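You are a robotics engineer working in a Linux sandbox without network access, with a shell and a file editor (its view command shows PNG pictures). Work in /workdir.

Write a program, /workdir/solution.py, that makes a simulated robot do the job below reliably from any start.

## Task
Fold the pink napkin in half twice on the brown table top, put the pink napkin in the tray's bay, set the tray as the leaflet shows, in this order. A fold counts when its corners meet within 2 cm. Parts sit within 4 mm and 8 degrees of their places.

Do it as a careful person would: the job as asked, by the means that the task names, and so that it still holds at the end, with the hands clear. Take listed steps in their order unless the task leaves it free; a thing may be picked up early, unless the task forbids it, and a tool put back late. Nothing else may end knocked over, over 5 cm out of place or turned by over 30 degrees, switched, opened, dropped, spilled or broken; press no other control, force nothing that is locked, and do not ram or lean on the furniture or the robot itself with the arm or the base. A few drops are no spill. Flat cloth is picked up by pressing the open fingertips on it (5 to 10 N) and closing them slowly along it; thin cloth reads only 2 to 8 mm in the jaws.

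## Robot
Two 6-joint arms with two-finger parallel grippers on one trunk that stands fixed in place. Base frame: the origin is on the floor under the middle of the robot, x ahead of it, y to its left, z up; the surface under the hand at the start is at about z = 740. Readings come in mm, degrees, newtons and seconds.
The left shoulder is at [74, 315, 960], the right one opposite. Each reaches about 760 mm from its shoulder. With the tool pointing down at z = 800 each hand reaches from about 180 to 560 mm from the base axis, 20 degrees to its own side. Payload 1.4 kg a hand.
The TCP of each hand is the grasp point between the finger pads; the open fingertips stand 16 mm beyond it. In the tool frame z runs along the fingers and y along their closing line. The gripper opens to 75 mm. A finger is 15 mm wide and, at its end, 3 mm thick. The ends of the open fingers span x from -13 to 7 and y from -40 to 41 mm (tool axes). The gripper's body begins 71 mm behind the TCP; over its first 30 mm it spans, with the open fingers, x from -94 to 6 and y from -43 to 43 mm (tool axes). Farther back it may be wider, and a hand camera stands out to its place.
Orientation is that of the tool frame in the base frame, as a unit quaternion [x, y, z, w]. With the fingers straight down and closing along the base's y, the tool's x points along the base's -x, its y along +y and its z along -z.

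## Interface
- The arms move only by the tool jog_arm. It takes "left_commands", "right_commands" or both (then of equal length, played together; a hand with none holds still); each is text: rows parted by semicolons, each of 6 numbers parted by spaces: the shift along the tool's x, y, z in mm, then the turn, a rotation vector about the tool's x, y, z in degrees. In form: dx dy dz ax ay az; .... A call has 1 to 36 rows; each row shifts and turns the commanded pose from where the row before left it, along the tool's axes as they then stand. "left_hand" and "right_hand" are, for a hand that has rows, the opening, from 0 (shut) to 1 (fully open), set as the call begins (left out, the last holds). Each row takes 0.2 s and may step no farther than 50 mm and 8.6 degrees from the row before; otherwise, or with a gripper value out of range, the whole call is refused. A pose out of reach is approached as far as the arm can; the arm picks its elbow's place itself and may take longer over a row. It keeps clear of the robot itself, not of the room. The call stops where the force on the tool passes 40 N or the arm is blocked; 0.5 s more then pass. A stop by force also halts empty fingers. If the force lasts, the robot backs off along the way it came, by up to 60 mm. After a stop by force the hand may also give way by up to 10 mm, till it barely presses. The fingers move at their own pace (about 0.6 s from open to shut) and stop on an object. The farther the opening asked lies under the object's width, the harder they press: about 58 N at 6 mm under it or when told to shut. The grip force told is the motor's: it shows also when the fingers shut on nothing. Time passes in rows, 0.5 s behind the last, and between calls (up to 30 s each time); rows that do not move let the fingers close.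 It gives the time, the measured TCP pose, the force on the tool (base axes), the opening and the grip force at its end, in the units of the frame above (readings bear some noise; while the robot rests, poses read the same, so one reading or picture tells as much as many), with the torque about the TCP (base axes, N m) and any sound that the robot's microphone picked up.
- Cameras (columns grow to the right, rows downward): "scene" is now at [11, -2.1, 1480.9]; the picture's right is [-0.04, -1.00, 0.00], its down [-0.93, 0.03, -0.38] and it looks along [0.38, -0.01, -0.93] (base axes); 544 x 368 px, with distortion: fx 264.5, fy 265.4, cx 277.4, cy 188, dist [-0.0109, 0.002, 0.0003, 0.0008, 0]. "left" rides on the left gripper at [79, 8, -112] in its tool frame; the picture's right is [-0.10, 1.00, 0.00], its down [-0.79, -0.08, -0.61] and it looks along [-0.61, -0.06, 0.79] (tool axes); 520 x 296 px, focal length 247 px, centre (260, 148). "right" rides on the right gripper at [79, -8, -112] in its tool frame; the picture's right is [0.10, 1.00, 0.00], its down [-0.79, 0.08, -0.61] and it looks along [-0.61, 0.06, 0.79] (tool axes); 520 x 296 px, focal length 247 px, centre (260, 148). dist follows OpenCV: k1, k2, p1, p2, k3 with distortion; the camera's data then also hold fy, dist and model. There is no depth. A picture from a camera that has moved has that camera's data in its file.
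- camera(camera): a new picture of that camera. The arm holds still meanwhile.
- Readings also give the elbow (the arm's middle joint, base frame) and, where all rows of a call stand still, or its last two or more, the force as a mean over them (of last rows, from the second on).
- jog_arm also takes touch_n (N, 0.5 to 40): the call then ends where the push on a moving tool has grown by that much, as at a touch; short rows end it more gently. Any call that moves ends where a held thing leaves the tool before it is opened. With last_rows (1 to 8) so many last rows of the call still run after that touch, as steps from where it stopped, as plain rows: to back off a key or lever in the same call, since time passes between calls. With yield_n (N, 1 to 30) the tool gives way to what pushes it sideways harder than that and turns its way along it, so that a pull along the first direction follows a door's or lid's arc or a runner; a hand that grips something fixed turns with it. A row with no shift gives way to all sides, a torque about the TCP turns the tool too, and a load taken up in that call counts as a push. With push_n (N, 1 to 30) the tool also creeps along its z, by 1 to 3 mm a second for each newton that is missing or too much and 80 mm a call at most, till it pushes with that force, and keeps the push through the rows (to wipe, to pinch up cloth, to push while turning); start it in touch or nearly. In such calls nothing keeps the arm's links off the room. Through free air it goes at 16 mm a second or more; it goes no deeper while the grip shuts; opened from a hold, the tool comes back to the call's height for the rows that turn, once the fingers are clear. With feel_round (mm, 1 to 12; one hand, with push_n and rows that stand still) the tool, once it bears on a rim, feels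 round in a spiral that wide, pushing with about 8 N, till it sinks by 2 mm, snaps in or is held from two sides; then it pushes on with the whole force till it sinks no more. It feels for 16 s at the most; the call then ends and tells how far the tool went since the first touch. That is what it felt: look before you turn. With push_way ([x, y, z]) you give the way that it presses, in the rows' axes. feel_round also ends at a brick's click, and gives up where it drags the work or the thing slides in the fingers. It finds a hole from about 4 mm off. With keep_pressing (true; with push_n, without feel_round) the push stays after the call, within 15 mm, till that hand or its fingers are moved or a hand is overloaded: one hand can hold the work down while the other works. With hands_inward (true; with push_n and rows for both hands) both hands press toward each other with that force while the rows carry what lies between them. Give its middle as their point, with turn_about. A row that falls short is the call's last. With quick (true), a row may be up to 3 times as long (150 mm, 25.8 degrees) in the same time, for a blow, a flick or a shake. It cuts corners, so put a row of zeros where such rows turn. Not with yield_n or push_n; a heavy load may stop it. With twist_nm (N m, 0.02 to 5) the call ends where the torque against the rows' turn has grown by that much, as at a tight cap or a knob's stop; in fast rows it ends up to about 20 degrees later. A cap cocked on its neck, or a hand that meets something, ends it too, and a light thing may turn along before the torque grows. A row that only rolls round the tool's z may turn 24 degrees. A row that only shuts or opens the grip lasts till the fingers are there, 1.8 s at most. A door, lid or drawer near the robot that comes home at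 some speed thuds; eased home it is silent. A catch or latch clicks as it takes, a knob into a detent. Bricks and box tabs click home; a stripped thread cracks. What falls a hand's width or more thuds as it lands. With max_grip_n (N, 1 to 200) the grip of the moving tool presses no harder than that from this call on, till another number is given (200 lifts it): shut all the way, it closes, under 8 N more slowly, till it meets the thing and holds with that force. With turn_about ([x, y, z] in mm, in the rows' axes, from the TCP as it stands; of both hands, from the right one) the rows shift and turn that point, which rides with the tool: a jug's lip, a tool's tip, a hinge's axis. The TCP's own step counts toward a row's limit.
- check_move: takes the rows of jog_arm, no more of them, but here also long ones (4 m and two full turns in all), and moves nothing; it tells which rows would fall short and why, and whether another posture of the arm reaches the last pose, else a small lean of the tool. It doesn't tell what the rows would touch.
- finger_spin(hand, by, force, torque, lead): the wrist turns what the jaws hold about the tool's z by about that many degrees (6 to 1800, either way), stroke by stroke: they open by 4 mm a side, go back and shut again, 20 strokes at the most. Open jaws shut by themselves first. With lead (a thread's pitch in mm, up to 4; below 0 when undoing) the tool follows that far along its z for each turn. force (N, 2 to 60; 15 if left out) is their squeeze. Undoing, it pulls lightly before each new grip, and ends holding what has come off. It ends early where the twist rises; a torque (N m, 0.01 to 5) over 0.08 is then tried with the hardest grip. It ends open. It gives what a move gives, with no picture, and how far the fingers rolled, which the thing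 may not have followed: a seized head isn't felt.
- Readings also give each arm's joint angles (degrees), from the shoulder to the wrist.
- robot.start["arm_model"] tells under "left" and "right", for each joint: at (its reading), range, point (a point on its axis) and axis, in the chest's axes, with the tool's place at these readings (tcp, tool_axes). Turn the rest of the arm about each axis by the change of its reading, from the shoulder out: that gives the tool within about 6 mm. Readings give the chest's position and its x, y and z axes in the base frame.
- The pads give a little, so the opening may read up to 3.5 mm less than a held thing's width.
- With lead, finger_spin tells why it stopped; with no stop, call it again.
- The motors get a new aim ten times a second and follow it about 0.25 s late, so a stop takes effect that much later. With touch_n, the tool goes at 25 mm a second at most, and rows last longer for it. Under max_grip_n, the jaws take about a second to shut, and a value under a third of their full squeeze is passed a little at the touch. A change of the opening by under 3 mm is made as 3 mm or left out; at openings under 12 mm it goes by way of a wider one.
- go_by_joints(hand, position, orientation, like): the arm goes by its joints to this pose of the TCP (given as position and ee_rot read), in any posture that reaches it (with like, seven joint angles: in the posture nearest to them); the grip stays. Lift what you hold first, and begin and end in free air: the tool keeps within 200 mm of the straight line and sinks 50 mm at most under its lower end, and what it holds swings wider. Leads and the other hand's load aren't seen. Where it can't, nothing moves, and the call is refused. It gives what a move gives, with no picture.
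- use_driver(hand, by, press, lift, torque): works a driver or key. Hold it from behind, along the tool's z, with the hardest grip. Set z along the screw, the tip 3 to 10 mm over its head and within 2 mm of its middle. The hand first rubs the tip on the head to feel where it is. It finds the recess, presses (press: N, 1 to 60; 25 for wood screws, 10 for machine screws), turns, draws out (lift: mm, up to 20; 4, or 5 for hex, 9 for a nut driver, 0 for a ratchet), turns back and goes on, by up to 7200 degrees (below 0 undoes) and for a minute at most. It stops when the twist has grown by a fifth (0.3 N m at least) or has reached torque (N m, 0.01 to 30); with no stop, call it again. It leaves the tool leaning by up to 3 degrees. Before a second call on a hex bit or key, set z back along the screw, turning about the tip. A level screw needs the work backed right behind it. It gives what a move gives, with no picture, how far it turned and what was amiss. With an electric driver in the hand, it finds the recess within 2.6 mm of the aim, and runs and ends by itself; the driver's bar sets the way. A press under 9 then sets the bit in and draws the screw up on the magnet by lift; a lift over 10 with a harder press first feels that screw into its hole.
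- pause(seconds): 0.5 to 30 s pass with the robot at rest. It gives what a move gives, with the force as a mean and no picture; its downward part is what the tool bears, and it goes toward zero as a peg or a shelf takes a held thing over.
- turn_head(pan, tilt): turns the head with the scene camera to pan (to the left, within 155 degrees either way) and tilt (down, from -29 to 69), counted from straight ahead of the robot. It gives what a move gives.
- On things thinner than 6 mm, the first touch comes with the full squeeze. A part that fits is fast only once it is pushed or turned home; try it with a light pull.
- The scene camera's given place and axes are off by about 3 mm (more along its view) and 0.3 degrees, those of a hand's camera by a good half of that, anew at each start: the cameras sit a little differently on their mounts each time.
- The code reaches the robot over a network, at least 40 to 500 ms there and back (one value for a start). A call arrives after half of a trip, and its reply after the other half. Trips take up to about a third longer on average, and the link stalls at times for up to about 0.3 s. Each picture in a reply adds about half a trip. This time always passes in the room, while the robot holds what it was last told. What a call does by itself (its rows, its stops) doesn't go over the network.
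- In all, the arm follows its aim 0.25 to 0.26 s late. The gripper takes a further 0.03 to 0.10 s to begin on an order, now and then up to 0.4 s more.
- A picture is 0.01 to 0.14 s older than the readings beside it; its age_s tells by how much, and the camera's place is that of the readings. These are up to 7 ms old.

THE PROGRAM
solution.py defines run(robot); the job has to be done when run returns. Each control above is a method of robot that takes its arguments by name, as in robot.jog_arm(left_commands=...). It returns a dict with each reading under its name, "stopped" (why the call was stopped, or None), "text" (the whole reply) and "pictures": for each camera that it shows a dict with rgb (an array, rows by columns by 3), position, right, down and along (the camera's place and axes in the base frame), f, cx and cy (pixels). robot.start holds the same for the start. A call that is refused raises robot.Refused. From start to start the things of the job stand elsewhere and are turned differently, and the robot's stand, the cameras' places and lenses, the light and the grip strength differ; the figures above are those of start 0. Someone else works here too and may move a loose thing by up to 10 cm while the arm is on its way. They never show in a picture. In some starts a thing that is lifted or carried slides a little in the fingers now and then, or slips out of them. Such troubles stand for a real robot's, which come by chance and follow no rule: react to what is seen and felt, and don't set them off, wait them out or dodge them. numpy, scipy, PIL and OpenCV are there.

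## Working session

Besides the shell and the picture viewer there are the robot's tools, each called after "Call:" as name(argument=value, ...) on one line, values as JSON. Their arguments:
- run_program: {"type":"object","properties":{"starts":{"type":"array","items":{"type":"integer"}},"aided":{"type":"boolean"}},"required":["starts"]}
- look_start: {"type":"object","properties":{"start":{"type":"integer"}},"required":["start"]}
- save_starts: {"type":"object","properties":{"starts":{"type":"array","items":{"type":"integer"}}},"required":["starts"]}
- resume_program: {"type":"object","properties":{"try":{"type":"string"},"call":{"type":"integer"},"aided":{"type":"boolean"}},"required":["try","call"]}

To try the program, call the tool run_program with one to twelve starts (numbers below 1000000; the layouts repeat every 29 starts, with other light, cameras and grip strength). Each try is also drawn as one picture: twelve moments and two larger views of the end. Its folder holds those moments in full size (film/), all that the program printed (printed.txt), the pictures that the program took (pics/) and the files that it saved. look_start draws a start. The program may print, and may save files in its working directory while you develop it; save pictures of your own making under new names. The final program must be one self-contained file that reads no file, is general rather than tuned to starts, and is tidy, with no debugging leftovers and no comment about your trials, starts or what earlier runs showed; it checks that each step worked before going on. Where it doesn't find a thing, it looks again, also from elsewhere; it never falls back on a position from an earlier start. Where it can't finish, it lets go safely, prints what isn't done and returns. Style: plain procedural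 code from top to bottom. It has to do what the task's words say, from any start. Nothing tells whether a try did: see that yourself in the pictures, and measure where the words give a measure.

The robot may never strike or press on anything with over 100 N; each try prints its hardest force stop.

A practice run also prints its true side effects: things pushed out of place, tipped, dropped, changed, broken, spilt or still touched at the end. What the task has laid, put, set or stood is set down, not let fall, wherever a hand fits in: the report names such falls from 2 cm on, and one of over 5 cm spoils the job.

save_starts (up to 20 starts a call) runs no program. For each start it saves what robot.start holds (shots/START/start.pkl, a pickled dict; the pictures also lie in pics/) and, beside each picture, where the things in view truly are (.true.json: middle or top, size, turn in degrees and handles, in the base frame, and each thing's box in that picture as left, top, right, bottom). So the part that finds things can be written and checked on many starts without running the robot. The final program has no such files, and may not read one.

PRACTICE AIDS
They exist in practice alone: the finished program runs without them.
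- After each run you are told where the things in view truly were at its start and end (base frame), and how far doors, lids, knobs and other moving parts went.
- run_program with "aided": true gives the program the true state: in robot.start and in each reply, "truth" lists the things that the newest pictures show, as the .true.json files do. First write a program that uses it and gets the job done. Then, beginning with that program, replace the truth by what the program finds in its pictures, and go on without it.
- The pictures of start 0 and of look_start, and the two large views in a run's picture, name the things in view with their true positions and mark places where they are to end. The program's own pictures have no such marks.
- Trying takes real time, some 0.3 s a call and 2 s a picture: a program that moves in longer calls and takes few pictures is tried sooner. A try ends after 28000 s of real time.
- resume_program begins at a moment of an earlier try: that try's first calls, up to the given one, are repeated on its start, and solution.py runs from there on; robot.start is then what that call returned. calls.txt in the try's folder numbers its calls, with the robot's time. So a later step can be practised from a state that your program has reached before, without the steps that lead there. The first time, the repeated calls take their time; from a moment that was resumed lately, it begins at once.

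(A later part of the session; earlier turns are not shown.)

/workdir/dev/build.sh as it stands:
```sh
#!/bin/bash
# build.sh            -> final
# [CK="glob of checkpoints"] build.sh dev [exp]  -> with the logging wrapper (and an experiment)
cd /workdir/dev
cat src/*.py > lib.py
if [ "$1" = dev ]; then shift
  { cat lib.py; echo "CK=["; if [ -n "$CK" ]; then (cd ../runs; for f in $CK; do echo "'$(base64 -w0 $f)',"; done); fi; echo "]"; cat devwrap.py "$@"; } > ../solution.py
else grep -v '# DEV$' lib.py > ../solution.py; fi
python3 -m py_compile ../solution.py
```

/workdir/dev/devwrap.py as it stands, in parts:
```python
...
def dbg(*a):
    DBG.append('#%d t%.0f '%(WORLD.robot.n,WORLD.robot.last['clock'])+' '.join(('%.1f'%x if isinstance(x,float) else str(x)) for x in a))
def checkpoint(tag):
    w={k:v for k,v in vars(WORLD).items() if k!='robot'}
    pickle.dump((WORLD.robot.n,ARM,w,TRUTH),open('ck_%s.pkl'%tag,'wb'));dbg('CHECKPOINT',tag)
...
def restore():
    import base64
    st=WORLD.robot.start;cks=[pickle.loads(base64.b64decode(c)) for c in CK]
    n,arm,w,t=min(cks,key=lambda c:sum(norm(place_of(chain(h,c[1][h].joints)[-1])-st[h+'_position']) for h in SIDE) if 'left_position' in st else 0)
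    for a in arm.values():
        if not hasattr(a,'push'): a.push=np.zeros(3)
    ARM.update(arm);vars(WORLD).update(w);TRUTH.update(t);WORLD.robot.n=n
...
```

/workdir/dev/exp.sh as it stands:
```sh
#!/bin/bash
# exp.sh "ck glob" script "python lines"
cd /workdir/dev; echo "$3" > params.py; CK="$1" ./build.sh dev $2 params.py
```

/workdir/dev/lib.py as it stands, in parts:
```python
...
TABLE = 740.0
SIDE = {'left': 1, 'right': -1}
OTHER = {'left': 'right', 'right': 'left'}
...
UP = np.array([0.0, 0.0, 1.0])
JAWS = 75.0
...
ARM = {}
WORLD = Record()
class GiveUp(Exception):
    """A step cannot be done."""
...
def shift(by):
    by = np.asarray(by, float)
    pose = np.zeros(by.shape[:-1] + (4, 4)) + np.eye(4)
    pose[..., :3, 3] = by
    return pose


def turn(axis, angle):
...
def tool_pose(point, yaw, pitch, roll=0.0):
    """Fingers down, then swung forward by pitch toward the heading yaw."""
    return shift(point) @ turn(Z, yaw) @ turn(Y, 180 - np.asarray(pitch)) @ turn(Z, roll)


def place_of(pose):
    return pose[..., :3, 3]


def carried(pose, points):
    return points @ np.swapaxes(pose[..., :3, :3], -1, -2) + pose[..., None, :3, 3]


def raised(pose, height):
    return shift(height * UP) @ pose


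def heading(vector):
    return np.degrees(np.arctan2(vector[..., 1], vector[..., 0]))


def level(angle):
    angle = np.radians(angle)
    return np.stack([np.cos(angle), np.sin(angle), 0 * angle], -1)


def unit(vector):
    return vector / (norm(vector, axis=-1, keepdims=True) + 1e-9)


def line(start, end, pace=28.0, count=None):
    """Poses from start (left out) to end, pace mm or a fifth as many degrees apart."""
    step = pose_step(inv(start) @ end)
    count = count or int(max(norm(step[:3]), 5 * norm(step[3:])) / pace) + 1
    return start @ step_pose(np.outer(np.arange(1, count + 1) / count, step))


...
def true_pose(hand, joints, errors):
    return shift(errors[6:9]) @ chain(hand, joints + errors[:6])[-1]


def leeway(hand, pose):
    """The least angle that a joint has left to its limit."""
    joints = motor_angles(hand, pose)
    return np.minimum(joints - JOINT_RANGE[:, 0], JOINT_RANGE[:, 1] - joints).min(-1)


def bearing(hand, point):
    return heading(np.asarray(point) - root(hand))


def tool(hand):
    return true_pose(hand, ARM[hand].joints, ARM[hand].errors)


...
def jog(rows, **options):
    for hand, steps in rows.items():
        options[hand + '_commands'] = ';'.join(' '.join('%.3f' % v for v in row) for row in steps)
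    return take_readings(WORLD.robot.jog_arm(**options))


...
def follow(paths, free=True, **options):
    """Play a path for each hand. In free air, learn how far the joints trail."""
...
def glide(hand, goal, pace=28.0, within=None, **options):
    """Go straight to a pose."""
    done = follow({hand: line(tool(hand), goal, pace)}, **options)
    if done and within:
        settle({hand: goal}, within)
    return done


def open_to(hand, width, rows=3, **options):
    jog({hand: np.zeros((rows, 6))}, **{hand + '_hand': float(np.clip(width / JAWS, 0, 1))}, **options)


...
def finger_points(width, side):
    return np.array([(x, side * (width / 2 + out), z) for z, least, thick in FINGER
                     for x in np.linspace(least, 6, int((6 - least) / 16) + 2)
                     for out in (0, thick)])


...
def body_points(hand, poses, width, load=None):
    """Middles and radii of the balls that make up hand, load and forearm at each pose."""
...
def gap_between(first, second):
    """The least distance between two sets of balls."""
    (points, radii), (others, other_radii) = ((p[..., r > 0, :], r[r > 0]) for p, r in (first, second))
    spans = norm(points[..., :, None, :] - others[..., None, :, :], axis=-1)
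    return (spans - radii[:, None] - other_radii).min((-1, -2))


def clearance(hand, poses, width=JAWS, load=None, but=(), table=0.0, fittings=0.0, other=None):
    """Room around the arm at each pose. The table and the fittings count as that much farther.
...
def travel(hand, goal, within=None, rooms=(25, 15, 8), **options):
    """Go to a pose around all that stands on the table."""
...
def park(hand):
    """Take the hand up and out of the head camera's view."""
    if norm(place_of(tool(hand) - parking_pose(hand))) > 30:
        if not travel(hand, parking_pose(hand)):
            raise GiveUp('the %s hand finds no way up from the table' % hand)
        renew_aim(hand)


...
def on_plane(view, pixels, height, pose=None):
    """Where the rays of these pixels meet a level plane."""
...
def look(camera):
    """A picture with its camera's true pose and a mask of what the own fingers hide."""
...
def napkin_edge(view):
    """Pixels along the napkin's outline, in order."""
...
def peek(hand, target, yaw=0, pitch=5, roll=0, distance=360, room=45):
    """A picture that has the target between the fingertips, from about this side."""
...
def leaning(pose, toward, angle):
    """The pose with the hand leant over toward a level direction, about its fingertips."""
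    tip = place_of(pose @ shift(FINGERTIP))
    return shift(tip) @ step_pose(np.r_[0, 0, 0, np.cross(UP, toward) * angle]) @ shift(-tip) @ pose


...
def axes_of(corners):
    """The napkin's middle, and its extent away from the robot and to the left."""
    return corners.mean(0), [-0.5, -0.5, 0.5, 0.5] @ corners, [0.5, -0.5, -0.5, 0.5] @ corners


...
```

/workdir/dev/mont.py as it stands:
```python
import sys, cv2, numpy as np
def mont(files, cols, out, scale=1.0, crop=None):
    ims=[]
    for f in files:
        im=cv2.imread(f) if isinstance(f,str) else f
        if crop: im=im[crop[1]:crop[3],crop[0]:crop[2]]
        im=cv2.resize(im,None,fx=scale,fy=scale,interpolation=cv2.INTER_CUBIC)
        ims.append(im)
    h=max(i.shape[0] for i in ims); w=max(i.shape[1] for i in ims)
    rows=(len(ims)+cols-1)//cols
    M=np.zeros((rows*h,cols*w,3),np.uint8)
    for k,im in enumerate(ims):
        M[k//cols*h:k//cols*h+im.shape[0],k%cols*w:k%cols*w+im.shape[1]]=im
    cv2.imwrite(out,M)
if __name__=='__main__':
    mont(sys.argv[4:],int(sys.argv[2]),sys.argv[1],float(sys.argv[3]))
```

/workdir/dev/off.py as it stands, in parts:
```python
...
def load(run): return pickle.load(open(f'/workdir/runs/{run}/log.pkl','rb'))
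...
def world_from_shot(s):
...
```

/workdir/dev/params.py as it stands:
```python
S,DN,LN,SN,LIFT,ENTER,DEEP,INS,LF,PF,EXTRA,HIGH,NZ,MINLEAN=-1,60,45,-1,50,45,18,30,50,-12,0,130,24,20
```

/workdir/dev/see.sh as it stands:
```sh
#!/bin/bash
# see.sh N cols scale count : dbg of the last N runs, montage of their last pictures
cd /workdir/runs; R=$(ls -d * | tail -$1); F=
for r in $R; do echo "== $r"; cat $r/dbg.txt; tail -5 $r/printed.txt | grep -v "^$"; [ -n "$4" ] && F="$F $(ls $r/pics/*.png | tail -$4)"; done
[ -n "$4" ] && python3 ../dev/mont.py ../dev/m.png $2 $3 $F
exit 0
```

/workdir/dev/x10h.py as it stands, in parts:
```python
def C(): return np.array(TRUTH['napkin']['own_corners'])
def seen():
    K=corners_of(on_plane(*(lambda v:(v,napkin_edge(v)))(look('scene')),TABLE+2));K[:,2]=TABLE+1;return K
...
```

```bash
cd /workdir/dev; ./see.sh 1 3 0.8 10
```

```text
== 049_start21
#71 t152 start c0 [569 160 741] [ 0 -8  1] c1 [ 565 -162  741] [-2 -9  2] top 16.0 MAX 331.1 [16.1, 16.2]
#71 t152 N [11.] 45.6 1.0
#84 t173 STOPPED stopped in row 1 (left hand): the force on the tool passed its limit at 40 N (the readings are from after the stop); the commanded pose is now the measured one {}
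#86 t175 N shut c0 [568 161 741] [ 1 -7  1] c1 [ 569 -160  741] [-1 -8  2] top 24.0 MAX 329.0 [1.7, 16.2]
#93 t183 F [-6.   2.2  1.3] [36.8 38.2 38.1] [-1.   0.2 -0.1] [ 0.2  0.7 -0.6]
#112 t207 in c0 [564 160 741] [ 1 -8  1] c1 [ 565 -164  741] [-2 -7  2] top 50.0 MAX 331.0 [1.7, 49.7]
#114 t211 traced c0 [564 160 741] [ 1 -8  1] c1 [ 571 -157  741] [ 1 -5  8] top 31.0 MAX 322.2 [1.7, 49.4]
#115 t214 F shut c0 [564 160 741] [ 1 -8  1] c1 [ 572 -155  741] [ 3 -5  8] top 29.0 MAX 320.3 [1.7, 2.1]
#115 t214 CHECKPOINT held
#115 t214 [-59.9  21.7  -1.1] [-132.1   39.5   20.4]
#115 t214 lean 29 room [-12.1 -17.  -15.8 -10.3 -14.4 -10.7   0.5  14.2   9.6 -99. ] 1.2
#117 t217 go c0 [568 153 741] [ 0 -8  1] c1 [ 557 -118  821] [15 19 19] top 123.0 MAX 282.8 [1.7, 2.1]
#119 t220 go c0 [568 150 741] [ 0 -9  1] c1 [549  -5 851] [ 7  4 12] top 166.0 MAX 194.5 [1.7, 2.1]
#121 t225 go c0 [569 153 741] [ 1 -8  1] c1 [569 127 772] [ 3 -2  5] top 51.0 MAX 45.7 [1.6, 2.1]
#123 t228 SHORT ['left hand out of reach, approached as far as the arm can: row 3 (row 3: joint 6 at its end (1 is at the shoulder); short by 8.0 mm and 0.0 degrees)']
#124 t229 N free c0 [570 153 741] [ 0 -8  1] c1 [569 127 773] [ 4 -2  4] top 57.0 MAX 45.7 [15.6, 2.1]
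#126 t232 free c0 [569 153 741] [ 0 -8  1] c1 [566 128 775] [ 0 -5 10] top 46.0 MAX 53.3 [15.6, 16.1]
#130 t244 CHECKPOINT fold2
#133 t249 end c0 [569 153 741] [ 0 -8  0] c1 [571 150 747] [-7 26 -6] top 34.0 MAX 31.4 [15.6, 16.1]
```

View /workdir/dev/m.png

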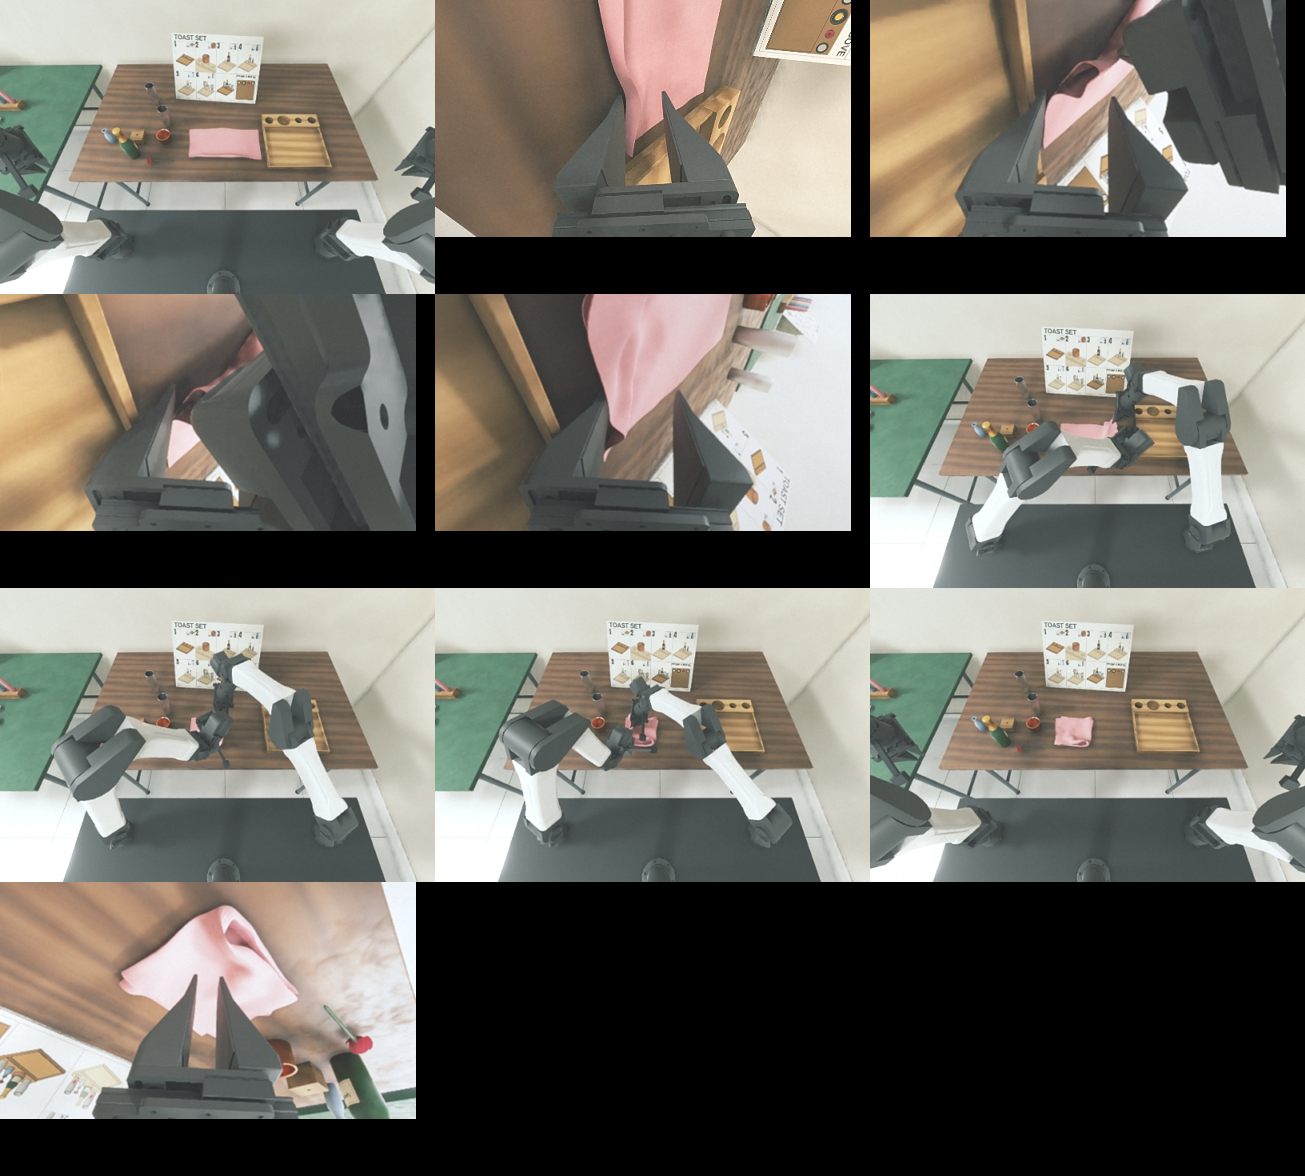

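```bash
cd /workdir/dev; cat x19.py x20.py x21.py x21h.py; for r in 044 045 046 047 048; do echo == $r; cat ../runs/$r*/dbg.txt | cut -c1-170 | head -24; done; ls ../runs | tr '\n' ' '
```

```text
def r4(tag):
    c=C();r=c-c[0]
    if tag in('pinched','start'): return dbg(tag,'c0',c[0,:2].astype(int),'far',r[3].astype(int),'near',(c[2]-c[1]).astype(int),'len',norm(c[[0,3]]-c[[1,2]],axis=1).astype(int),[ARM[h].width for h in SIDE])
    dbg(tag,'x',r[:,0].astype(int),'y',r[:,1].astype(int),'z',r[:,2].astype(int),'top',TRUTH['napkin']['top_z']-740,'MAX',norm(c[:,None]-c[None],axis=-1).max(),[ARM[h].width for h in SIDE])
def fold2():
    K=seen();r4('start');t=-unit(axes_of(K)[1]);dbg('mid err',(K[1]+K[2])/2-C().mean(0));K=plan_fold(K,WO,WORLD.table_front+130);W={'left':WC,'right':WO};d=(WO-WC)/2
    K={h:shift(OFF[h]*t)@k for h,k in K.items()}
    K['left'][1:3]=raised(K['left'][1:3],d);K['left'][3:]=shift(d*t)@K['left'][3:]
    G={h:k[0] for h,k in K.items()}
    for h,g in G.items(): approach({h:g},W[h])
    pinch(G,FORCE);del DBG[-2:];r4('pinched');lift_off(G,12)
    for h in G: look(h)
    out=OUT*unit(place_of(G['left']-G['right']));K={h:shift(SIDE[h]*out)@k for h,k in K.items()}
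    follow({h:np.concatenate([line(tool(h),k[1],count=14),line(k[1],k[2],count=10)]) for h,k in K.items()});r4('hang');look('scene')
    follow({h:line(k[2],k[3],count=24) for h,k in K.items()});r4('laid')
    jog({h:np.zeros((3,6)) for h in G},**{h+'_hand':16/JAWS for h in G})
    follow({h:np.concatenate([line(k[3],k[4],count=6),line(k[4],k[5],count=4)]) for h,k in K.items()});r4('free')
    for h in G: park(h)
def body(robot):
    restore();fold2();checkpoint('fold2');peek('right',C().mean(0)-[80,-40,0],0,0,0,260,20)
    DBG[:]=[l for l in DBG if 'REFUSED' not in l]
def body(robot):
    restore();h='right';look('scene')
    for W,steps,F,inset,pitch in TRIALS:
        c=C();a=unit((c[0]+c[3]-c[1]-c[2])*[1,1,0]);s=np.cross(UP,a);mid=c.mean(0);mid[2]=TABLE+1
        g=tip_pose(mid+inset*s,heading(a)+90,pitch);open_to(h,W)
        if not travel(h,raised(g,20),within=1.0): raise GiveUp('way')
        press_down({h:g},F);c0=C();p0=pose_step(inv(g)@tool(h))
        if steps==1: jog({h:np.zeros((10,6))},push_n=F,right_hand=0.0)
        elif steps==0: jog({h:np.zeros((14,6))},push_n=F,right_hand=0.0,max_grip_n=7)
        else:
            for w in list(np.linspace(W,13,steps))[1:]+[0]: jog({h:np.zeros((2,6))},right_hand=w/JAWS)
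        d=(C()-c0)@a;wd=ARM[h].width;p1=pose_step(inv(g)@tool(h))
        jog({h:np.zeros((6,6))},right_hand=W/JAWS,max_grip_n=200);lift_off([h],20);c=C()
        dbg((W,steps,F,inset,pitch),'far bot/top',-d[[0,3]],'near bot/top',d[[1,2]],'w',wd,'pose',p0[:5],p1[:5],'after',(c[3]-c[0])@a,(c[2]-c[1])@a,norm(c[0]-c[1]),norm(c[3]-c[2]))
def body(robot):
    restore();park('right');park('left');K=seen();m,ahead,aside=axes_of(K);u=unit(aside);w=np.cross(u,UP);r4('start');dbg(K)
    for h,along,lean,side in TRIALS:
        p=K[1]+along*unit(K[0]-K[1])+20*w;p[2]=TABLE;g=scoop(p,w,lean,side,0,40);dbg('room',clearance(h,g[None],40,table=20),leeway(h,g))
        open_to(h,40);slide_under(h,g,w,20);r4('under');dbg(pose_step(inv(g)@tool(h)))
        follow({h:line(tool(h),raised(shift(-30*w)@g,-1),count=8)},free=False);lift_off([h],30);park(h)
def r4(tag):
    c=C();dbg(tag,'b',c[0].astype(int),(c[3]-c[0]).astype(int),'a',c[1].astype(int),(c[2]-c[1]).astype(int),'top',TRUTH['napkin']['top_z']-740,'MAX',norm(c[:,None]-c[None],axis=-1).max(),[ARM[h].width for h in SIDE])
def scoop(point,inward,lean,side,swing,width):
    g=tool_pose(point,heading(inward),lean,90*side)@turn(Y,swing);low=np.sign(-g[2,1])
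    g=g@shift([1.5,-low*width/2,-16]);return raised(g,point[2]-carried(g,finger_points(width,low))[:,2].min())
def slide_under(h,g,inward,depth,force=2):
    pre=shift(-(depth+14)*inward)@g
    if not travel(h,raised(pre,30),within=1.5): raise GiveUp('way')
    press_down({h:pre},force);look(h);follow({h:line(raised(pre,-2),raised(g,-2),count=12)},free=False);look(h)
== 044
#67 t152 before c0 [442. 220. 741.] rel [[15, -323, 0], [14, -330, 2], [2, -7, 1]] a [-1 -7  2] top 16.0 max 330.3 15.8
#74 t169 tunnel c0 [442. 211. 741.] rel [[-5, -317, 0], [-6, -325, 2], [2, -8, 1]] a [-1 -8  2] top 26.0 max 325.1 15.8
#89 t189 in c0 [442. 211. 741.] rel [[-7, -318, 0], [-17, -328, 0], [2, -8, 1]] a [-10 -10   0] top 24.0 max 328.4 39.8
#94 t201 released c0 [442. 212. 741.] rel [[-7, -323, 0], [-17, -328, 2], [3, -8, 1]] a [-10  -5   2] top 20.0 max 328.4 39.7
#95 t203 grasp 1.6 52.7
#95 t203 shut c0 [442. 212. 741.] rel [[-5, -323, 0], [-17, -325, 3], [3, -8, 1]] a [-12  -2   3] top 28.0 max 325.5 1.6
#95 t203 CHECKPOINT held
#95 t203 ins 63.8
#95 t203 lean -10 room 19.8
#99 t216 go c0 [442. 212. 741.] rel [[22, -203, 0], [-20, -177, 84], [3, -8, 1]] a [-42  26  84] top 165.0 max 204.2 1.6
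#101 t219 go c0 [442. 212. 741.] rel [[41, -148, 0], [7, -75, 56], [3, -8, 1]] a [-34  73  56] top 118.0 max 153.6 1.6
#103 t222 go c0 [444. 214. 741.] rel [[44, -152, 0], [4, -64, 1], [3, -9, 1]] a [-40  88   1] top 42.0 max 158.2 1.6
#104 t224 open c0 [444. 214. 741.] rel [[44, -151, 0], [3, -63, 1], [3, -9, 1]] a [-41  88   1] top 40.0 max 157.3 15.6
#105 t226 free c0 [442. 214. 741.] rel [[47, -151, 0], [0, -59, 2], [3, -9, 1]] a [-47  92   2] top 39.0 max 158.1 15.6
#107 t233 CHECKPOINT fold2
#113 t244 end c0 [442. 214. 741.] rel [[47, -152, 0], [-1, -54, 2], [3, -9, 1]] a [-48  98   2] top 38.0 max 159.1 15.6
== 045
#92 t206 start c0 [624 -27] far [-7 -2  1] near [-7  1  2] len [321 321] [0.0, 0.0]
#92 t206 mid err [ 0.9 -2.7 -0.8]
#92 t206 fold plan [10.  14.  25.  25.  60.  15.  11.5] room 19.8
#104 t240 pinched c0 [612 -25] far [-12   7   1] near [ 4 -5  1] len [296 280] [2.0, 2.3]
#108 t248 hang x [   0 -119  -25    0] y [  0  71 -26 -26] z [0 0 4 6] top 171.0 MAX 153.6 [1.9, 2.2]
#110 t254 laid x [   0 -143  -98  -35] y [  0  14 -75 -67] z [ 0 -3 -2 -2] top 38.0 MAX 143.7 [1.9, 2.2]
#112 t258 free x [   0 -143 -102  -37] y [  0  17 -68 -63] z [0 0 0 0] top 38.0 MAX 144.0 [15.8, 16.1]
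#116 t271 CHECKPOINT fold2
== 046
#88 t198 start c0 [685 -83] far [-9 -3  1] near [-9  2  3] len [321 321] [0.0, 0.0]
#88 t198 mid err [ 3.7 -0.6 -1. ]
#88 t198 fold plan [10.  14.  25.  25.   0.  30.  33.7] room 17.8
#98 t228 pinched c0 [668 -86] far [-24 -10   0] near [-5 -3  2] len [283 264] [4.8, 2.9]
#103 t237 hang x [ 0  3  1 36] y [  0  11   3 -10] z [ 0  0  1 24] top 164.0 MAX 45.9 [2.0, 2.9]
#105 t243 laid x [  0  -4  -9 -27] y [  0  17   8 -15] z [0 0 0 0] top 30.0 MAX 39.4 [2.0, 2.9]
#107 t247 free x [  0  -4  -9 -22] y [  0  17   8 -15] z [0 0 0 0] top 30.0 MAX 36.7 [16.0, 15.9]
#111 t261 CHECKPOINT fold2
== 047
#111 t245 (52, 9, 9, 12, 10) far bot/top [ 3.  26.1] near bot/top [19.9 21.9] w 2.2 pose [ 2.   0.5  0.7 -0.3  0.2] [ 3.6  2.9  0.4 -0.9  0.6] after -28.1 -9.0 310.8 291.
#126 t271 (52, 1, 9, 12, 10) far bot/top [ 1.  28.8] near bot/top [18.5 13.5] w 3.0 pose [-1.7  0.7  1.5 -0.1 -0.3] [ 0.8  5.   0.9 -0.9  0.2] after -35.1 -14.9 319.7 300
#135 t289 (52, 0, 9, 12, 10) far bot/top [ 5.1 28.3] near bot/top [10.9  9.8] w 12.4 pose [-0.4 -0.9  0.8  0.1 -0.2] [ 2.2  6.3  0.3 -1.2  0.1] after -40.7 -17.0 311.2 28
#158 t321 (52, 9, 5, 12, 10) far bot/top [-13.3 -23.3] near bot/top [23.7 16.7] w 0.0 pose [-3.2 -2.8  0.4  0.7 -0.6] [-1.5  1.1  0.9 -0.3 -0.3] after -32.8 -23.9 316.9 3
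#177 t355 (52, 9, 9, 4, 10) far bot/top [10.6 23.8] near bot/top [-2.9  8.6] w 2.3 pose [ 0.3  1.3  1.5 -0.2  0. ] [ 1.1  1.2  1.6 -0.2  0.2] after -30.5 -12.2 313.9 296.
#195 t381 (52, 9, 9, 30, 10) far bot/top [16.8 36.7] near bot/top [25.4 19.5] w 10.1 pose [ 0.5  1.8  0.9 -0.3  0.1] [ 0.6  3.   0.7 -0.4  0.4] after -40.1 -18.0 307.9 28
#221 t422 (75, 12, 9, 12, 10) far bot/top [28.8 45.7] near bot/top [ 3.9 33.3] w 2.5 pose [-0.1  0.8  1.9 -0.1 -0.1] [ 2.8  1.8  1.2 -0.2  0.5] after -45.8 7.5 286.0 233.
#236 t444 (75, 1, 9, 12, 10) far bot/top [ 5. 44.] near bot/top [ 6. 37.] w 2.0 pose [-1.   0.1  1.7  0.  -0.1] [ 1.2  2.1  1.5 -0.4  0.4] after -58.0 19.0 288.0 211.0
#251 t472 (36, 6, 9, 12, 10) far bot/top [ 9. 20.] near bot/top [ 1. 10.] w 2.2 pose [-0.7  0.3  1.7  0.  -0.3] [-0.1  1.8  2.1 -0.5 -0.2] after -55.1 17.9 286.0 213.0
#274 t508 (52, 9, 9, 12, 0) far bot/top [-0.  30.9] near bot/top [ 7.1 31.1] w 2.8 pose [-0.1 -0.2  1.8 -0.3 -0.2] [ 1.5 -0.9  2.  -0.2  0.3] after -68.7 27.3 281.0 185.0
== 048
#71 t152 start b [569 160 741] [ 0 -8  1] a [ 565 -162  741] [-2 -9  2] top 16.0 MAX 331.1 [16.1, 16.2]
#71 t152 [[ 422.8  149.4  741. ]
 [ 411.4 -172.5  741. ]
 [ 569.2 -171.5  741. ]
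 [ 570.3  158.7  741. ]]
#71 t152 room [4.] 44.1
#80 t169 under b [569 160 741] [ 0 -8  1] a [ 565 -162  741] [-2 -9  2] top 16.0 MAX 331.1 [40.1, 16.2]
#80 t169 [-10.9  -6.4 -14.1   0.9  -1.2   1.1]
#85 t181 room [-99.] -7.7
003_start0 004_start0 005_start2 006_start1 006_start2 006_start3 007_start2 007_start4 007_start8 008_start2 008_start4 008_start8 009_start11 009_start22 009_start3 009_start7 010_start9 011_start19 011_start4 012_start19 012_start4 013_start18 013_start20 013_start21 013_start24 014_start11 014_start2 014_start23 014_start48 015_start2 016_start2 017_start2 018_start23 019_start2 020_start23 021_start23 022_start2 023_start48 024_start2 025_start20 026_start20 027_start23 028_start2 029_start20 030_start21 031_start20 032_start20 033_start21 034_start20 035_start21 036_start20 037_start21 038_start20 039_start21 040_start20 041_start21 042_start20 043_start20 044_start20 045_start20 046_start21 047_start20 048_start21 049_start21 
```

```bash
cd /workdir/dev; cat off.py; cat > t.py <<'E'
from off import *
import pickle
L=pickle.load(open('../runs/049_start21/log.pkl','rb'))
for i,(n,kw,r,arm) in enumerate(L):
    if 6<=i<=18 and arm:
        a=arm['left'];p=true_pose('left',a.joints,a.errors);low=carried(p,np.vstack([finger_points(r['left_gripper_width'],s) for s in (1,-1)]))
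        print(70+i,n,low[low[:,2].argmin()],r['left_ft_force'],a.sag,a.way,r['left_gripper_width'])
E
python3 t.py
```

```text
import sys; sys.path.insert(0,'/workdir/dev')
import lib as L, numpy as np, pickle, cv2, json, copy, time
from lib import *
from mont import mont
from lg import shot, get
np.set_printoptions(precision=1,suppress=True,linewidth=170)
L.dbg=lambda *a: print(*[('%.1f'%x if isinstance(x,float) else x) for x in a])
class One:
    def __init__(s,r): s.r=r
    def camera(s,camera): return s.r
def load(run): return pickle.load(open(f'/workdir/runs/{run}/log.pkl','rb'))
def views(run,cam=None):
    o=[]
    for i,(name,kw,r,arm) in enumerate(load(run)):
        if name=='camera' and (cam is None or kw['camera']==cam):
            ARM.update(arm);WORLD.robot=One(r);v=look(kw['camera']);v.n=i;v.truth=r.get('truth');v.arm=arm;o.append(v)
    return o
def shotview(s,cam='scene'):
    d,th=shot(s);start_arms(d);WORLD.robot=One(d);return look(cam),th
def bgr(v,k=1): return cv2.resize(v.rgb[...,::-1].astype(np.uint8),None,fx=k,fy=k,interpolation=cv2.INTER_CUBIC)
def dots(im,px,k=1,c=(0,255,0),r=1):
    for p in np.reshape(px,(-1,2)):
        if abs(p).max()<5000: cv2.circle(im,tuple(((p+.5)*k-.5).round().astype(int).tolist()),r,c,-1)
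    return im
def world_from_shot(s):
    "truth world of a saved start; hands parked"
    d,th=shot(s);start_arms(d)
    for h in SIDE: ARM[h].joints=joints_for(h,parking_pose(h))
    WORLD.things=[];nap=None
    for t in th:
        kind=t['name'].split()[-1];c=np.array(t.get('centre',t.get('top')))
        if kind in PROFILE: WORLD.things.append(Record(kind=kind,pose=shift(c)@turn(Z,t['yaw'])@turn(Y,t['tilt'])@shift([0,0,-height_of(kind)/2])))
        if kind=='tray': WORLD.tray=shift([*c[:2],TABLE])@turn(Z,t['yaw']+90)
        if kind=='napkin': nap=np.array(t['own_corners'])
    lf=[t for t in th if t['name']=='leaflet']
    WORLD.leaflet=shift([*lf[0]['centre'][:2],TABLE])@turn(Z,lf[0]['yaw']+90)@shift([-96,0,0]) if lf else shift([nap[:,0].max()+25,nap[:,1].mean(),TABLE])
    WORLD.table_front=WORLD.tray[0,3]-180
    return nap
76 jog_arm [ 395.4 -120.   744.5] [-1.8, -0.6, 3.7] [-0.   0.   0.2 -0.9 -0.1  0.1] [-1.  1.  1. -1.  1.  1.] 30.0
77 jog_arm [ 397.5 -118.3  744.4] [-3.4, 3.4, 3.5] [-0.1  0.3 -0.2 -0.7 -0.9  0.2] [-1.  1. -1.  1. -1.  1.] 30.0
78 jog_arm [ 397.6 -118.5  744.1] [-1.9, 3.4, 3.5] [-0.1  0.5 -0.6 -0.7 -1.6  0.3] [-1.  1. -1.  1. -1.  1.] 30.0
79 jog_arm [ 397.2 -119.   744.3] [-2.2, 0.6, 5.0] [-0.1  0.7 -0.5 -1.2 -1.8  0.3] [-1.  1.  1. -1. -1.  1.] 29.9
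80 jog_arm [ 396.9 -119.3  744.1] [-2.4, 3.7, 5.1] [-0.1  0.8 -0.3 -1.8 -2.   0.2] [-1.  1.  1. -1. -1. -1.] 29.9
81 jog_arm [ 396.8 -119.4  743.8] [-3.2, 3.9, 6.1] [-0.1  0.9 -0.3 -2.2 -2.1  0.3] [-1.  1.  1. -1. -1.  1.] 29.9
82 jog_arm [ 396.9 -119.3  743.5] [-7.0, 3.8, 7.0] [-0.   1.  -0.2 -2.7 -2.3  0.3] [-1.  1. -1. -1. -1. -1.] 30.1
83 jog_arm [ 402.8 -125.2  743.6] [-2.1, -0.4, 1.2] [-1.3  1.4 -0.3 -4.  -2.2  0.3] [-1.  1. -1. -1.  1.  1.] 30.1
84 jog_arm [ 414.5 -117.4  744.3] [-0.7, -0.3, -0.4] [-1.9  1.2  0.6 -3.3 -2.  -0.2] [-1. -1.  1.  1.  1. -1.] 30.1Traceback (most recent call last):
  File "/workdir/dev/t.py", line 6, in <module>
    a=arm['left'];p=true_pose('left',a.joints,a.errors);low=carried(p,np.vstack([finger_points(r['left_gripper_width'],s) for s in (1,-1)]))
                                                                                               ~^^^^^^^^^^^^^^^^^^^^^^
KeyError: 'left_gripper_width'
```

```bash
cd /workdir/dev; cat > x23h.py <<'E'
def r4(tag):
    c=C();dbg(tag,'c0',c[0].astype(int),'c3',(c[3]-c[0]).astype(int),'c1',(c[1]-c[0]).astype(int),'c2-c1',(c[2]-c[1]).astype(int),'top',TRUTH['napkin']['top_z']-740,'MAX',norm(c[:,None]-c[None],axis=-1).max(),[ARM[h].width for h in SIDE])
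def scoop(point,yaw,lean,swing,width):
    g=tool_pose(point,yaw,lean,90)@turn(Y,swing)@shift([1.5,width/2,-16])
    return raised(g,point[2]-carried(g,finger_points(width,-1))[:,2].min())
def lowest(h): return carried(tool(h),finger_points(ARM[h].width,-1))[:,2].min()
def tip(h): return place_of(tool(h)@shift([-1.5,-ARM[h].width/2,16]))
def feel(h,g):
    "g: pose with the finger on the nominal table; gives how much higher the table is"
    follow({h:line(tool(h),raised(g,-10),count=8)},free=False);d=lowest(h)-TABLE;dbg('feel',h,d,ARM[h].force);return d
def narrow(h,g,w0,w1):
    follow({h:line(g,g@shift([0,-(w0-w1)/2,0]),count=3)},free=False,**{h+'_hand':w1/JAWS});return g@shift([0,-(w0-w1)/2,0])
def take():
    F,N='right','left'
    K=seen();M,A=K[1].copy(),K[2].copy();m,ahead,aside=axes_of(K);u=unit(aside);w=np.cross(u,UP);a=heading(w);r4('start');M[2]=A[2]=TABLE;dbg('A err',A-C()[2])
    M=M-CREASE*w;g=scoop(M+DN*u+DEEPN*w,a+YN,LN,SWN,30);pre=shift(-(DEEPN+14)*w)@g
    dbg('N',clearance(N,np.array([pre,g]),30,table=20),leeway(N,g))
    open_to(N,30)
    if not travel(N,raised(pre,18),within=1.5): raise GiveUp('wayN')
    d=feel(N,pre);glide(N,raised(pre,d+4),6);look(N);glide(N,raised(g,d+3),5);look(N);dbg('N in',tip(N)-M,lowest(N)-TABLE-d)
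    narrow(N,raised(g,d+3),30,12);open_to(N,0,4);r4('N shut');hold=tool(N)
    up=shift(LIFT*UP+NLEFT*u)@hold;glide(N,up,8)
    g=scoop(M+ENTER*w+(DEEP+NLEFT*0.7)*u,a+90+YF,LF,SWF,50);g2=scoop(A-INS*w+DEEP*u,a+90+YF,LF,SWF,50);pre=shift(-(DEEP+10)*u+8*UP)@g
    dbg('F',clearance(F,np.array([pre,g,g2]),50,table=20),leeway(F,np.array([pre,g,g2])))
    open_to(F,50)
    if not travel(F,raised(pre,25),within=2): raise GiveUp('wayF')
    glide(F,pre,8);look(F);glide(F,raised(g,6),6);look(F);e=feel(F,g);glide(F,raised(g,e+3),6);r4('in');g2=raised(g2,e+3)
    follow({F:line(tool(F),g2,count=16),N:line(tool(N),raised(hold,4),count=16)});look(F);r4('traced');dbg('F at',tip(F)-C()[2],lowest(F)-TABLE-e)
    narrow(F,g2,50,12);open_to(F,0,4);r4('F shut');WORLD.held=dict(u=u,w=w,A=A,M=M,d=d,e=e);checkpoint('held')
def carry():
    F,N='right','left';H=WORLD.held;u,w,A=H['u'],H['w'],H['A'];G={h:tool(h) for h in SIDE};L=324-DEEP
    def at(s,z,x=0): return {h:shift(s*u+x*w+z*UP)@g for h,g in G.items()}
    def go(keys,counts):
        P={h:np.concatenate([line(a[h],b[h],count=n) for a,b,n in zip(keys,keys[1:],counts)]) for h in SIDE}
        dbg('room',[(clearance(h,P[h],2,table=20,other=P[OTHER[h]]).min().round(),leeway(h,P[h]).min().round()) for h in SIDE])
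        if not follow(P): raise GiveUp('short')
    hm=L-162+10;smid=S0+L-hm+DRAG
    go([at(0,0),at(20,40),at(S0+40,L+25),at(S0,L+15,DX)],[4,16,6]);look('scene');r4('hang')
    go([at(S0,L+15,DX),at(S0+10,L-5,DX),at(smid,hm,DX)],[4,22]);v=look('scene');r4('mid')
    o=on_plane(v,napkin_edge(v),TABLE+2);B,M2=o[(o@np.array([w-u,-w-u]).T).argmax(0)];dbg('B err',B-C()[0],B-C()[3],'M2',M2-B)
    s1,x1=(B-A)@u+SHORT,(B-A)@w
    t=np.radians(np.linspace(0,90,7))[1:]
    go([at(smid,hm,DX)]+[at(smid+(s1-smid)*np.sin(k)**1.15,ZEND+(hm-ZEND)*np.cos(k)**1.15,DX+(x1-DX)*np.sin(k)) for k in np.minimum(t,np.pi/2-1e-6)],[4]*6);r4('laid');look(F);look(N)
    E=at(s1,ZEND,x1);jog({h:np.zeros((3,6)) for h in SIDE},left_hand=14/JAWS,right_hand=14/JAWS)
    out={F:-u,N:-level(heading(w)+YN)}
    follow({h:np.concatenate([line(E[h],shift(38*out[h]+6*UP)@E[h],count=7),line(shift(38*out[h]+6*UP)@E[h],shift(40*out[h]+50*UP)@E[h],count=4)]) for h in SIDE});r4('free')
    park(N);park(F);checkpoint('fold2');look('scene');peek('right',C().mean(0)+80*u-80*w,0,10,0,240,20);r4('end')
def body(robot):
    restore()
    if max(a.width for a in ARM.values())>10: park('right');park('left');take()
    carry()
E
./exp.sh "030*/ck_fold1.pkl" "x10h.py x23h.py" "CREASE,DN,DEEPN,YN,LN,SWN,LIFT,NLEFT,ENTER,DEEP,INS,YF,LF,SWF,S0,DRAG,DX,SHORT,ZEND=2,42,14,-25,42,10,45,20,55,20,30,10,42,-10,10,30,-60,-4,8"
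cat > t.py <<'E'
from off import *
exec(open('params.py').read());exec(open('x23h.py').read())
world_from_shot(21)
M=np.array([411,-170,740.]);w=np.array([1.,0,0]);u=np.array([0,1.,0]);A=M+160*w
for YN,LN,SWN,YF,LF,SWF in product((0,-25),(42,),(0,15),(0,15),(42,),(0,-15)):
    n=scoop(M+DN*u+DEEPN*w,YN,LN,SWN,12);up=shift(LIFT*UP+NLEFT*u)@n
    g=scoop(M+ENTER*w+(DEEP+NLEFT*.7)*u,90+YF,LF,SWF,50);g2=scoop(A-INS*w+DEEP*u,90+YF,LF,SWF,50);pre=shift(-(DEEP+10)*u+8*UP)@g
    print(YN,SWN,YF,SWF,clearance('left',n[None],30,table=20),clearance('right',np.array([pre,g,g2]),50,table=20),gap_between(body_points('right',np.array([pre,g,g2]),50),body_points('left',np.array([up,up,n]),2)),leeway('right',np.array([g2,shift([-60,200,150])@g2])))
E
python3 t.py
```

```text
0 0 0 0 [5.9] [ 5.7 11.5 -1. ] [ 10.  -18.3  32.5] [20.8 20.6]
0 0 0 -15 [5.9] [ 5.7 10.4  4.9] [ -1.7 -19.8  -6.2] [49.7 54.2]
0 0 15 0 [5.9] [  4.5  11.9 -99. ] [31.2  3.5 25.1] [-8.2 -8.2]
0 0 15 -15 [5.9] [ 4.8 10.4  3.6] [20.7 -8.3 13.4] [40.5 37.8]
0 15 0 0 [-99.] [ 5.7 11.5 -1. ] [ -5.1 -29.8  19.3] [20.8 20.6]
0 15 0 -15 [-99.] [ 5.7 10.4  4.9] [-14.3 -33.5 -12.8] [49.7 54.2]
0 15 15 0 [-99.] [  4.5  11.9 -99. ] [ 7.7 -8.8 29.8] [-8.2 -8.2]
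0 15 15 -15 [-99.] [ 4.8 10.4  3.6] [  0.4 -13.6   3.5] [40.5 37.8]
-25 0 0 0 [14.] [ 5.7 11.5 -1. ] [30.4  3.7 65.2] [20.8 20.6]
-25 0 0 -15 [14.] [ 5.7 10.4  4.9] [18.4 -4.8 22.7] [49.7 54.2]
-25 0 15 0 [14.] [  4.5  11.9 -99. ] [56.7 30.4 59.5] [-8.2 -8.2]
-25 0 15 -15 [14.] [ 4.8 10.4  3.6] [46.2 22.1 48.1] [40.5 37.8]
-25 15 0 0 [6.6] [ 5.7 11.5 -1. ] [  6.3 -19.5  58.5] [20.8 20.6]
-25 15 0 -15 [6.6] [ 5.7 10.4  4.9] [ -4.  -17.1  16.8] [49.7 54.2]
-25 15 15 0 [6.6] [  4.5  11.9 -99. ] [31.8  5.2 45.9] [-8.2 -8.2]
-25 15 15 -15 [6.6] [ 4.8 10.4  3.6] [18.7 -7.6 41. ] [40.5 37.8]
```

```bash
cd /workdir/dev; ./exp.sh "030*/ck_fold1.pkl" "x10h.py x23h.py" "CREASE,DN,DEEPN,YN,LN,SWN,LIFT,NLEFT,ENTER,DEEP,INS,YF,LF,SWF,S0,DRAG,DX,SHORT,ZEND=2,42,14,-25,42,0,45,20,55,20,30,12,40,-15,10,30,-60,-4,8"
```

```text
(no output)
```

Call:
resume_program(try="030_start21", call=70, aided=true)

```text
start 21: the program ran to its end; ended at 208 s after 33 calls; force stops 0; side effects: toast napkin is still touched; picture: runs/050_start21/film.png
truly, at the start (base frame, mm): pink napkin middle [533.0, -9.0, 740.0], its own corners [[370.0, 162.0, 741.0], [365.0, -162.0, 741.0], [687.0, -172.0, 743.0], [693.0, 150.0, 741.0]], 100% lying open; brown table top top [690.0, 0.0, 740.0], turned -90.0 degrees; tray's bay top [465.0, -325.0, 748.0], turned -90.0 degrees; toasting flute middle [594.0, 264.0, 799.0], turned -78.0 degrees; copper bottle sleeve middle [510.0, 268.0, 762.0], turned -69.0 degrees; slim vase middle [505.0, 510.0, 782.0], turned -66.0 degrees; toasting flute middle [742.0, 350.0, 799.0], turned -63.0 degrees; small sparkling wine bottle middle [432.0, 391.0, 832.0], turned 82.0 degrees; silk rose middle [397.0, 270.0, 749.0], turned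 -180.0 degrees; rose block middle [510.0, 385.0, 761.0], turned -90.0 degrees; oak toast tray middle [500.0, -325.0, 754.0], turned -90.0 degrees
truly, at the end (base frame, mm): pink napkin middle [416.0, -63.0, 939.0], its own corners [[403.0, -93.0, 771.0], [409.0, -83.0, 922.0], [411.0, -89.0, 923.0], [408.0, -80.0, 784.0]], 11% lying open; brown table top top [690.0, 0.0, 740.0], turned -90.0 degrees; tray's bay top [465.0, -325.0, 748.0], turned -90.0 degrees; toasting flute middle [594.0, 264.0, 799.0], turned -78.0 degrees; toasting flute middle [742.0, 350.0, 799.0], turned -63.0 degrees; silk rose middle [397.0, 270.0, 749.0], turned -180.0 degrees; oak toast tray middle [500.0, -325.0, 754.0], turned -90.0 degrees
Traceback (most recent call last):
  File "solution.py", line 906, in run
    try: (globals().get('body') or _run)(WORLD.robot)
         ~~~~~~~~~~~~~~~~~~~~~~~~~~~~~~~^^^^^^^^^^^^^
  File "solution.py", line 1011, in body
    carry()
    ~~~~~^^
  File "solution.py", line 998, in carry
    go([at(0,0),at(20,40),at(S0+40,L+25),at(S0,L+15,DX)],[4,16,6]);look('scene');r4('hang')
    ~~^^^^^^^^^^^^^^^^^^^^^^^^^^^^^^^^^^^^^^^^^^^^^^^^^^^^^^^^^^^^
  File "solution.py", line 996, in go
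    if not follow(P): raise GiveUp('short')
                      ^^^^^^^^^^^^^^^^^^^^^
<run_path>.GiveUp: short
```

```bash
cd /workdir/dev; ./see.sh 1 3 0.8 11
```

```text
== 050_start21
#71 t152 start c0 [569 160 741] c3 [ 0 -8  1] c1 [  -4 -322    0] c2-c1 [-2 -9  2] top 16.0 MAX 331.1 [16.1, 16.2]
#71 t152 A err [ 7.1 -1.3 -3. ]
#71 t152 N [20. 20.] 54.1
#80 t170 feel left 3.9 [-4.6  5.1  6.1]
#84 t174 N in [12.6 41.5 10.2] 4.2
#86 t177 N shut c0 [566 159 741] c3 [ 1 -8  1] c1 [   1 -323    0] c2-c1 [-1 -8  2] top 23.0 MAX 331.0 [1.7, 16.2]
#87 t180 F [ 5.3 12.2  7.2] [45.2 46.3 44.9]
#95 t193 feel right -0.4 [-2.8 -0.5  5.1]
#96 t194 in c0 [566 158 741] c3 [ 2 -8  1] c1 [ -28 -322    0] c2-c1 [ 1 -6  2] top 65.0 MAX 329.1 [1.7, 50.1]
#98 t198 traced c0 [566 159 741] c3 [ 1 -8  1] c1 [  -2 -322    0] c2-c1 [ 4 -5  2] top 23.0 MAX 327.0 [1.7, 50.2]
#98 t198 F at [-25.3  15.6   3. ] 3.0
#100 t202 F shut c0 [566 159 741] c3 [ 1 -8  1] c1 [  -2 -322    0] c2-c1 [ 4 -6  2] top 23.0 MAX 328.0 [1.7, 0.0]
#100 t202 CHECKPOINT held
#100 t202 room [(np.float64(35.0), np.float64(28.0)), (np.float64(-99.0), np.float64(-14.0))]
#101 t207 SHORT ['right hand out of reach, approached as far as the arm can: row 21 (row 21: joint 4 at its end (1 is at the shoulder); short by 9.0 mm and 1.0 degrees)']
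  File "solution.py", line 996, in go
    if not follow(P): raise GiveUp('short')
                      ^^^^^^^^^^^^^^^^^^^^^
<run_path>.GiveUp: short
```

View /workdir/dev/m.png

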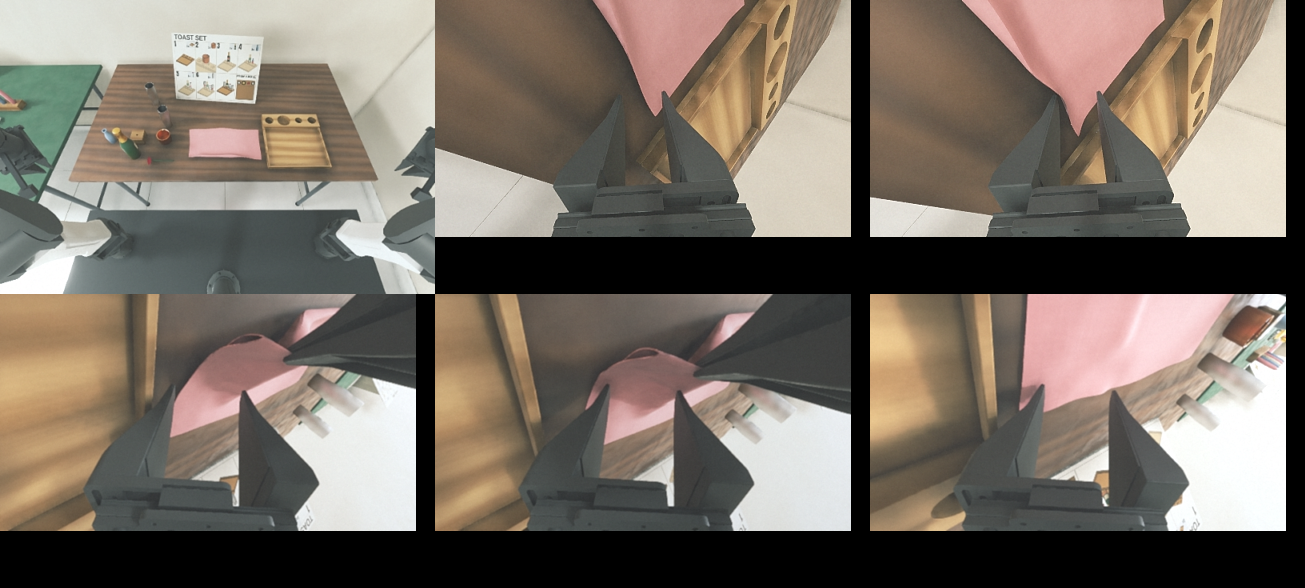

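```bash
cd /workdir/dev; python3 - <<'E'
s=open('x23h.py').read()
s=s.replace("up=shift(LIFT*UP+NLEFT*u)@hold;","up=shift(LIFT*UP+NLEFT*u)@leaning(hold,u,TILT);")
s=s.replace("def at(s,z,x=0): return {h:shift(s*u+x*w+z*UP)@g for h,g in G.items()}",
"def at(s,z,x=0): return {h:leaning(shift(s*u+x*w+z*UP)@g,-level(bearing(h,place_of(g))),RISE[h]*max(0,z-100)/240) for h,g in G.items()}")
s=s.replace("WORLD.held=dict(","assert ARM[F].width>1;WORLD.held=dict(")
open('x23h.py','w').write(s)
E
cat > t.py <<'E'
from off import *
exec(open('params.py').read());exec(open('x23h.py').read())
world_from_shot(21)
w=np.array([1.,0,0]);u=np.array([0,1.,0])
for x in (411,300):
  M=np.array([x,-170,740.]);A=M+160*w
  n=scoop(M+DN*u+DEEPN*w,YN,LN,SWN,2);g2=scoop(A-INS*w+DEEP*u,90+YF,LF,SWF,2)
  for h,g in (('left',n),('right',g2)):
    print(x,h,[leeway(h,leaning(shift([0,30,330])@g,-level(bearing(h,place_of(g))),r)).round() for r in (0,15,30,45)])
  for T in (25,45,60):
   for NL in (0,10):
    up=shift(LIFT*UP+NL*u)@leaning(n,u,T);g=scoop(M+40*w+(DEEP+NL*.7)*u,90+YF,LF,SWF,50);pre=shift(-(DEEP+10)*u+8*UP)@g
    print(T,NL,up[:3,0],clearance('left',up[None],2,table=0),leeway('left',up).round(),gap_between(body_points('right',np.array([pre,g]),50),body_points('left',np.array([up,up]),2)))
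E
python3 t.py
```

```text
411 left [np.float64(25.0), np.float64(53.0), np.float64(51.0), np.float64(48.0)]
411 right [np.float64(-8.0), np.float64(-2.0), np.float64(43.0), np.float64(41.0)]
25 0 [ 0.4  0.8 -0.4] [42.4] 58.0 [70.9 41.9]
25 10 [ 0.4  0.8 -0.4] [42.4] 56.0 [73.9 44.8]
45 0 [ 0.4  0.6 -0.6] [4.2] 28.0 [93.4 63.5]
45 10 [ 0.4  0.6 -0.6] [4.2] 27.0 [96.4 66.4]
60 0 [ 0.4  0.5 -0.8] [-35.1] 7.0 [108.6  78.4]
60 10 [ 0.4  0.5 -0.8] [-35.1] 5.0 [111.5  81.3]
300 left [np.float64(28.0), np.float64(55.0), np.float64(53.0), np.float64(51.0)]
300 right [np.float64(8.0), np.float64(32.0), np.float64(42.0), np.float64(39.0)]
25 0 [ 0.4  0.8 -0.4] [-11.6] 53.0 [70.9 41.9]
25 10 [ 0.4  0.8 -0.4] [-11.6] 50.0 [73.9 44.8]
45 0 [ 0.4  0.6 -0.6] [-27.2] 20.0 [93.4 63.5]
45 10 [ 0.4  0.6 -0.6] [-27.2] 18.0 [96.4 66.4]
60 0 [ 0.4  0.5 -0.8] [-99.] -5.0 [108.6  78.4]
60 10 [ 0.4  0.5 -0.8] [-99.] -7.0 [111.5  81.3]
```

```bash
cd /workdir/dev; ./exp.sh "030*/ck_fold1.pkl" "x10h.py x23h.py" "CREASE,DN,DEEPN,YN,LN,SWN,LIFT,NLEFT,ENTER,DEEP,INS,YF,LF,SWF,S0,DRAG,DX,SHORT,ZEND=2,28,14,-25,42,0,45,6,42,20,30,12,40,-15,10,30,-60,-4,8;TILT=25;RISE=dict(left=10,right=32)"
```

```text
(no output)
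```

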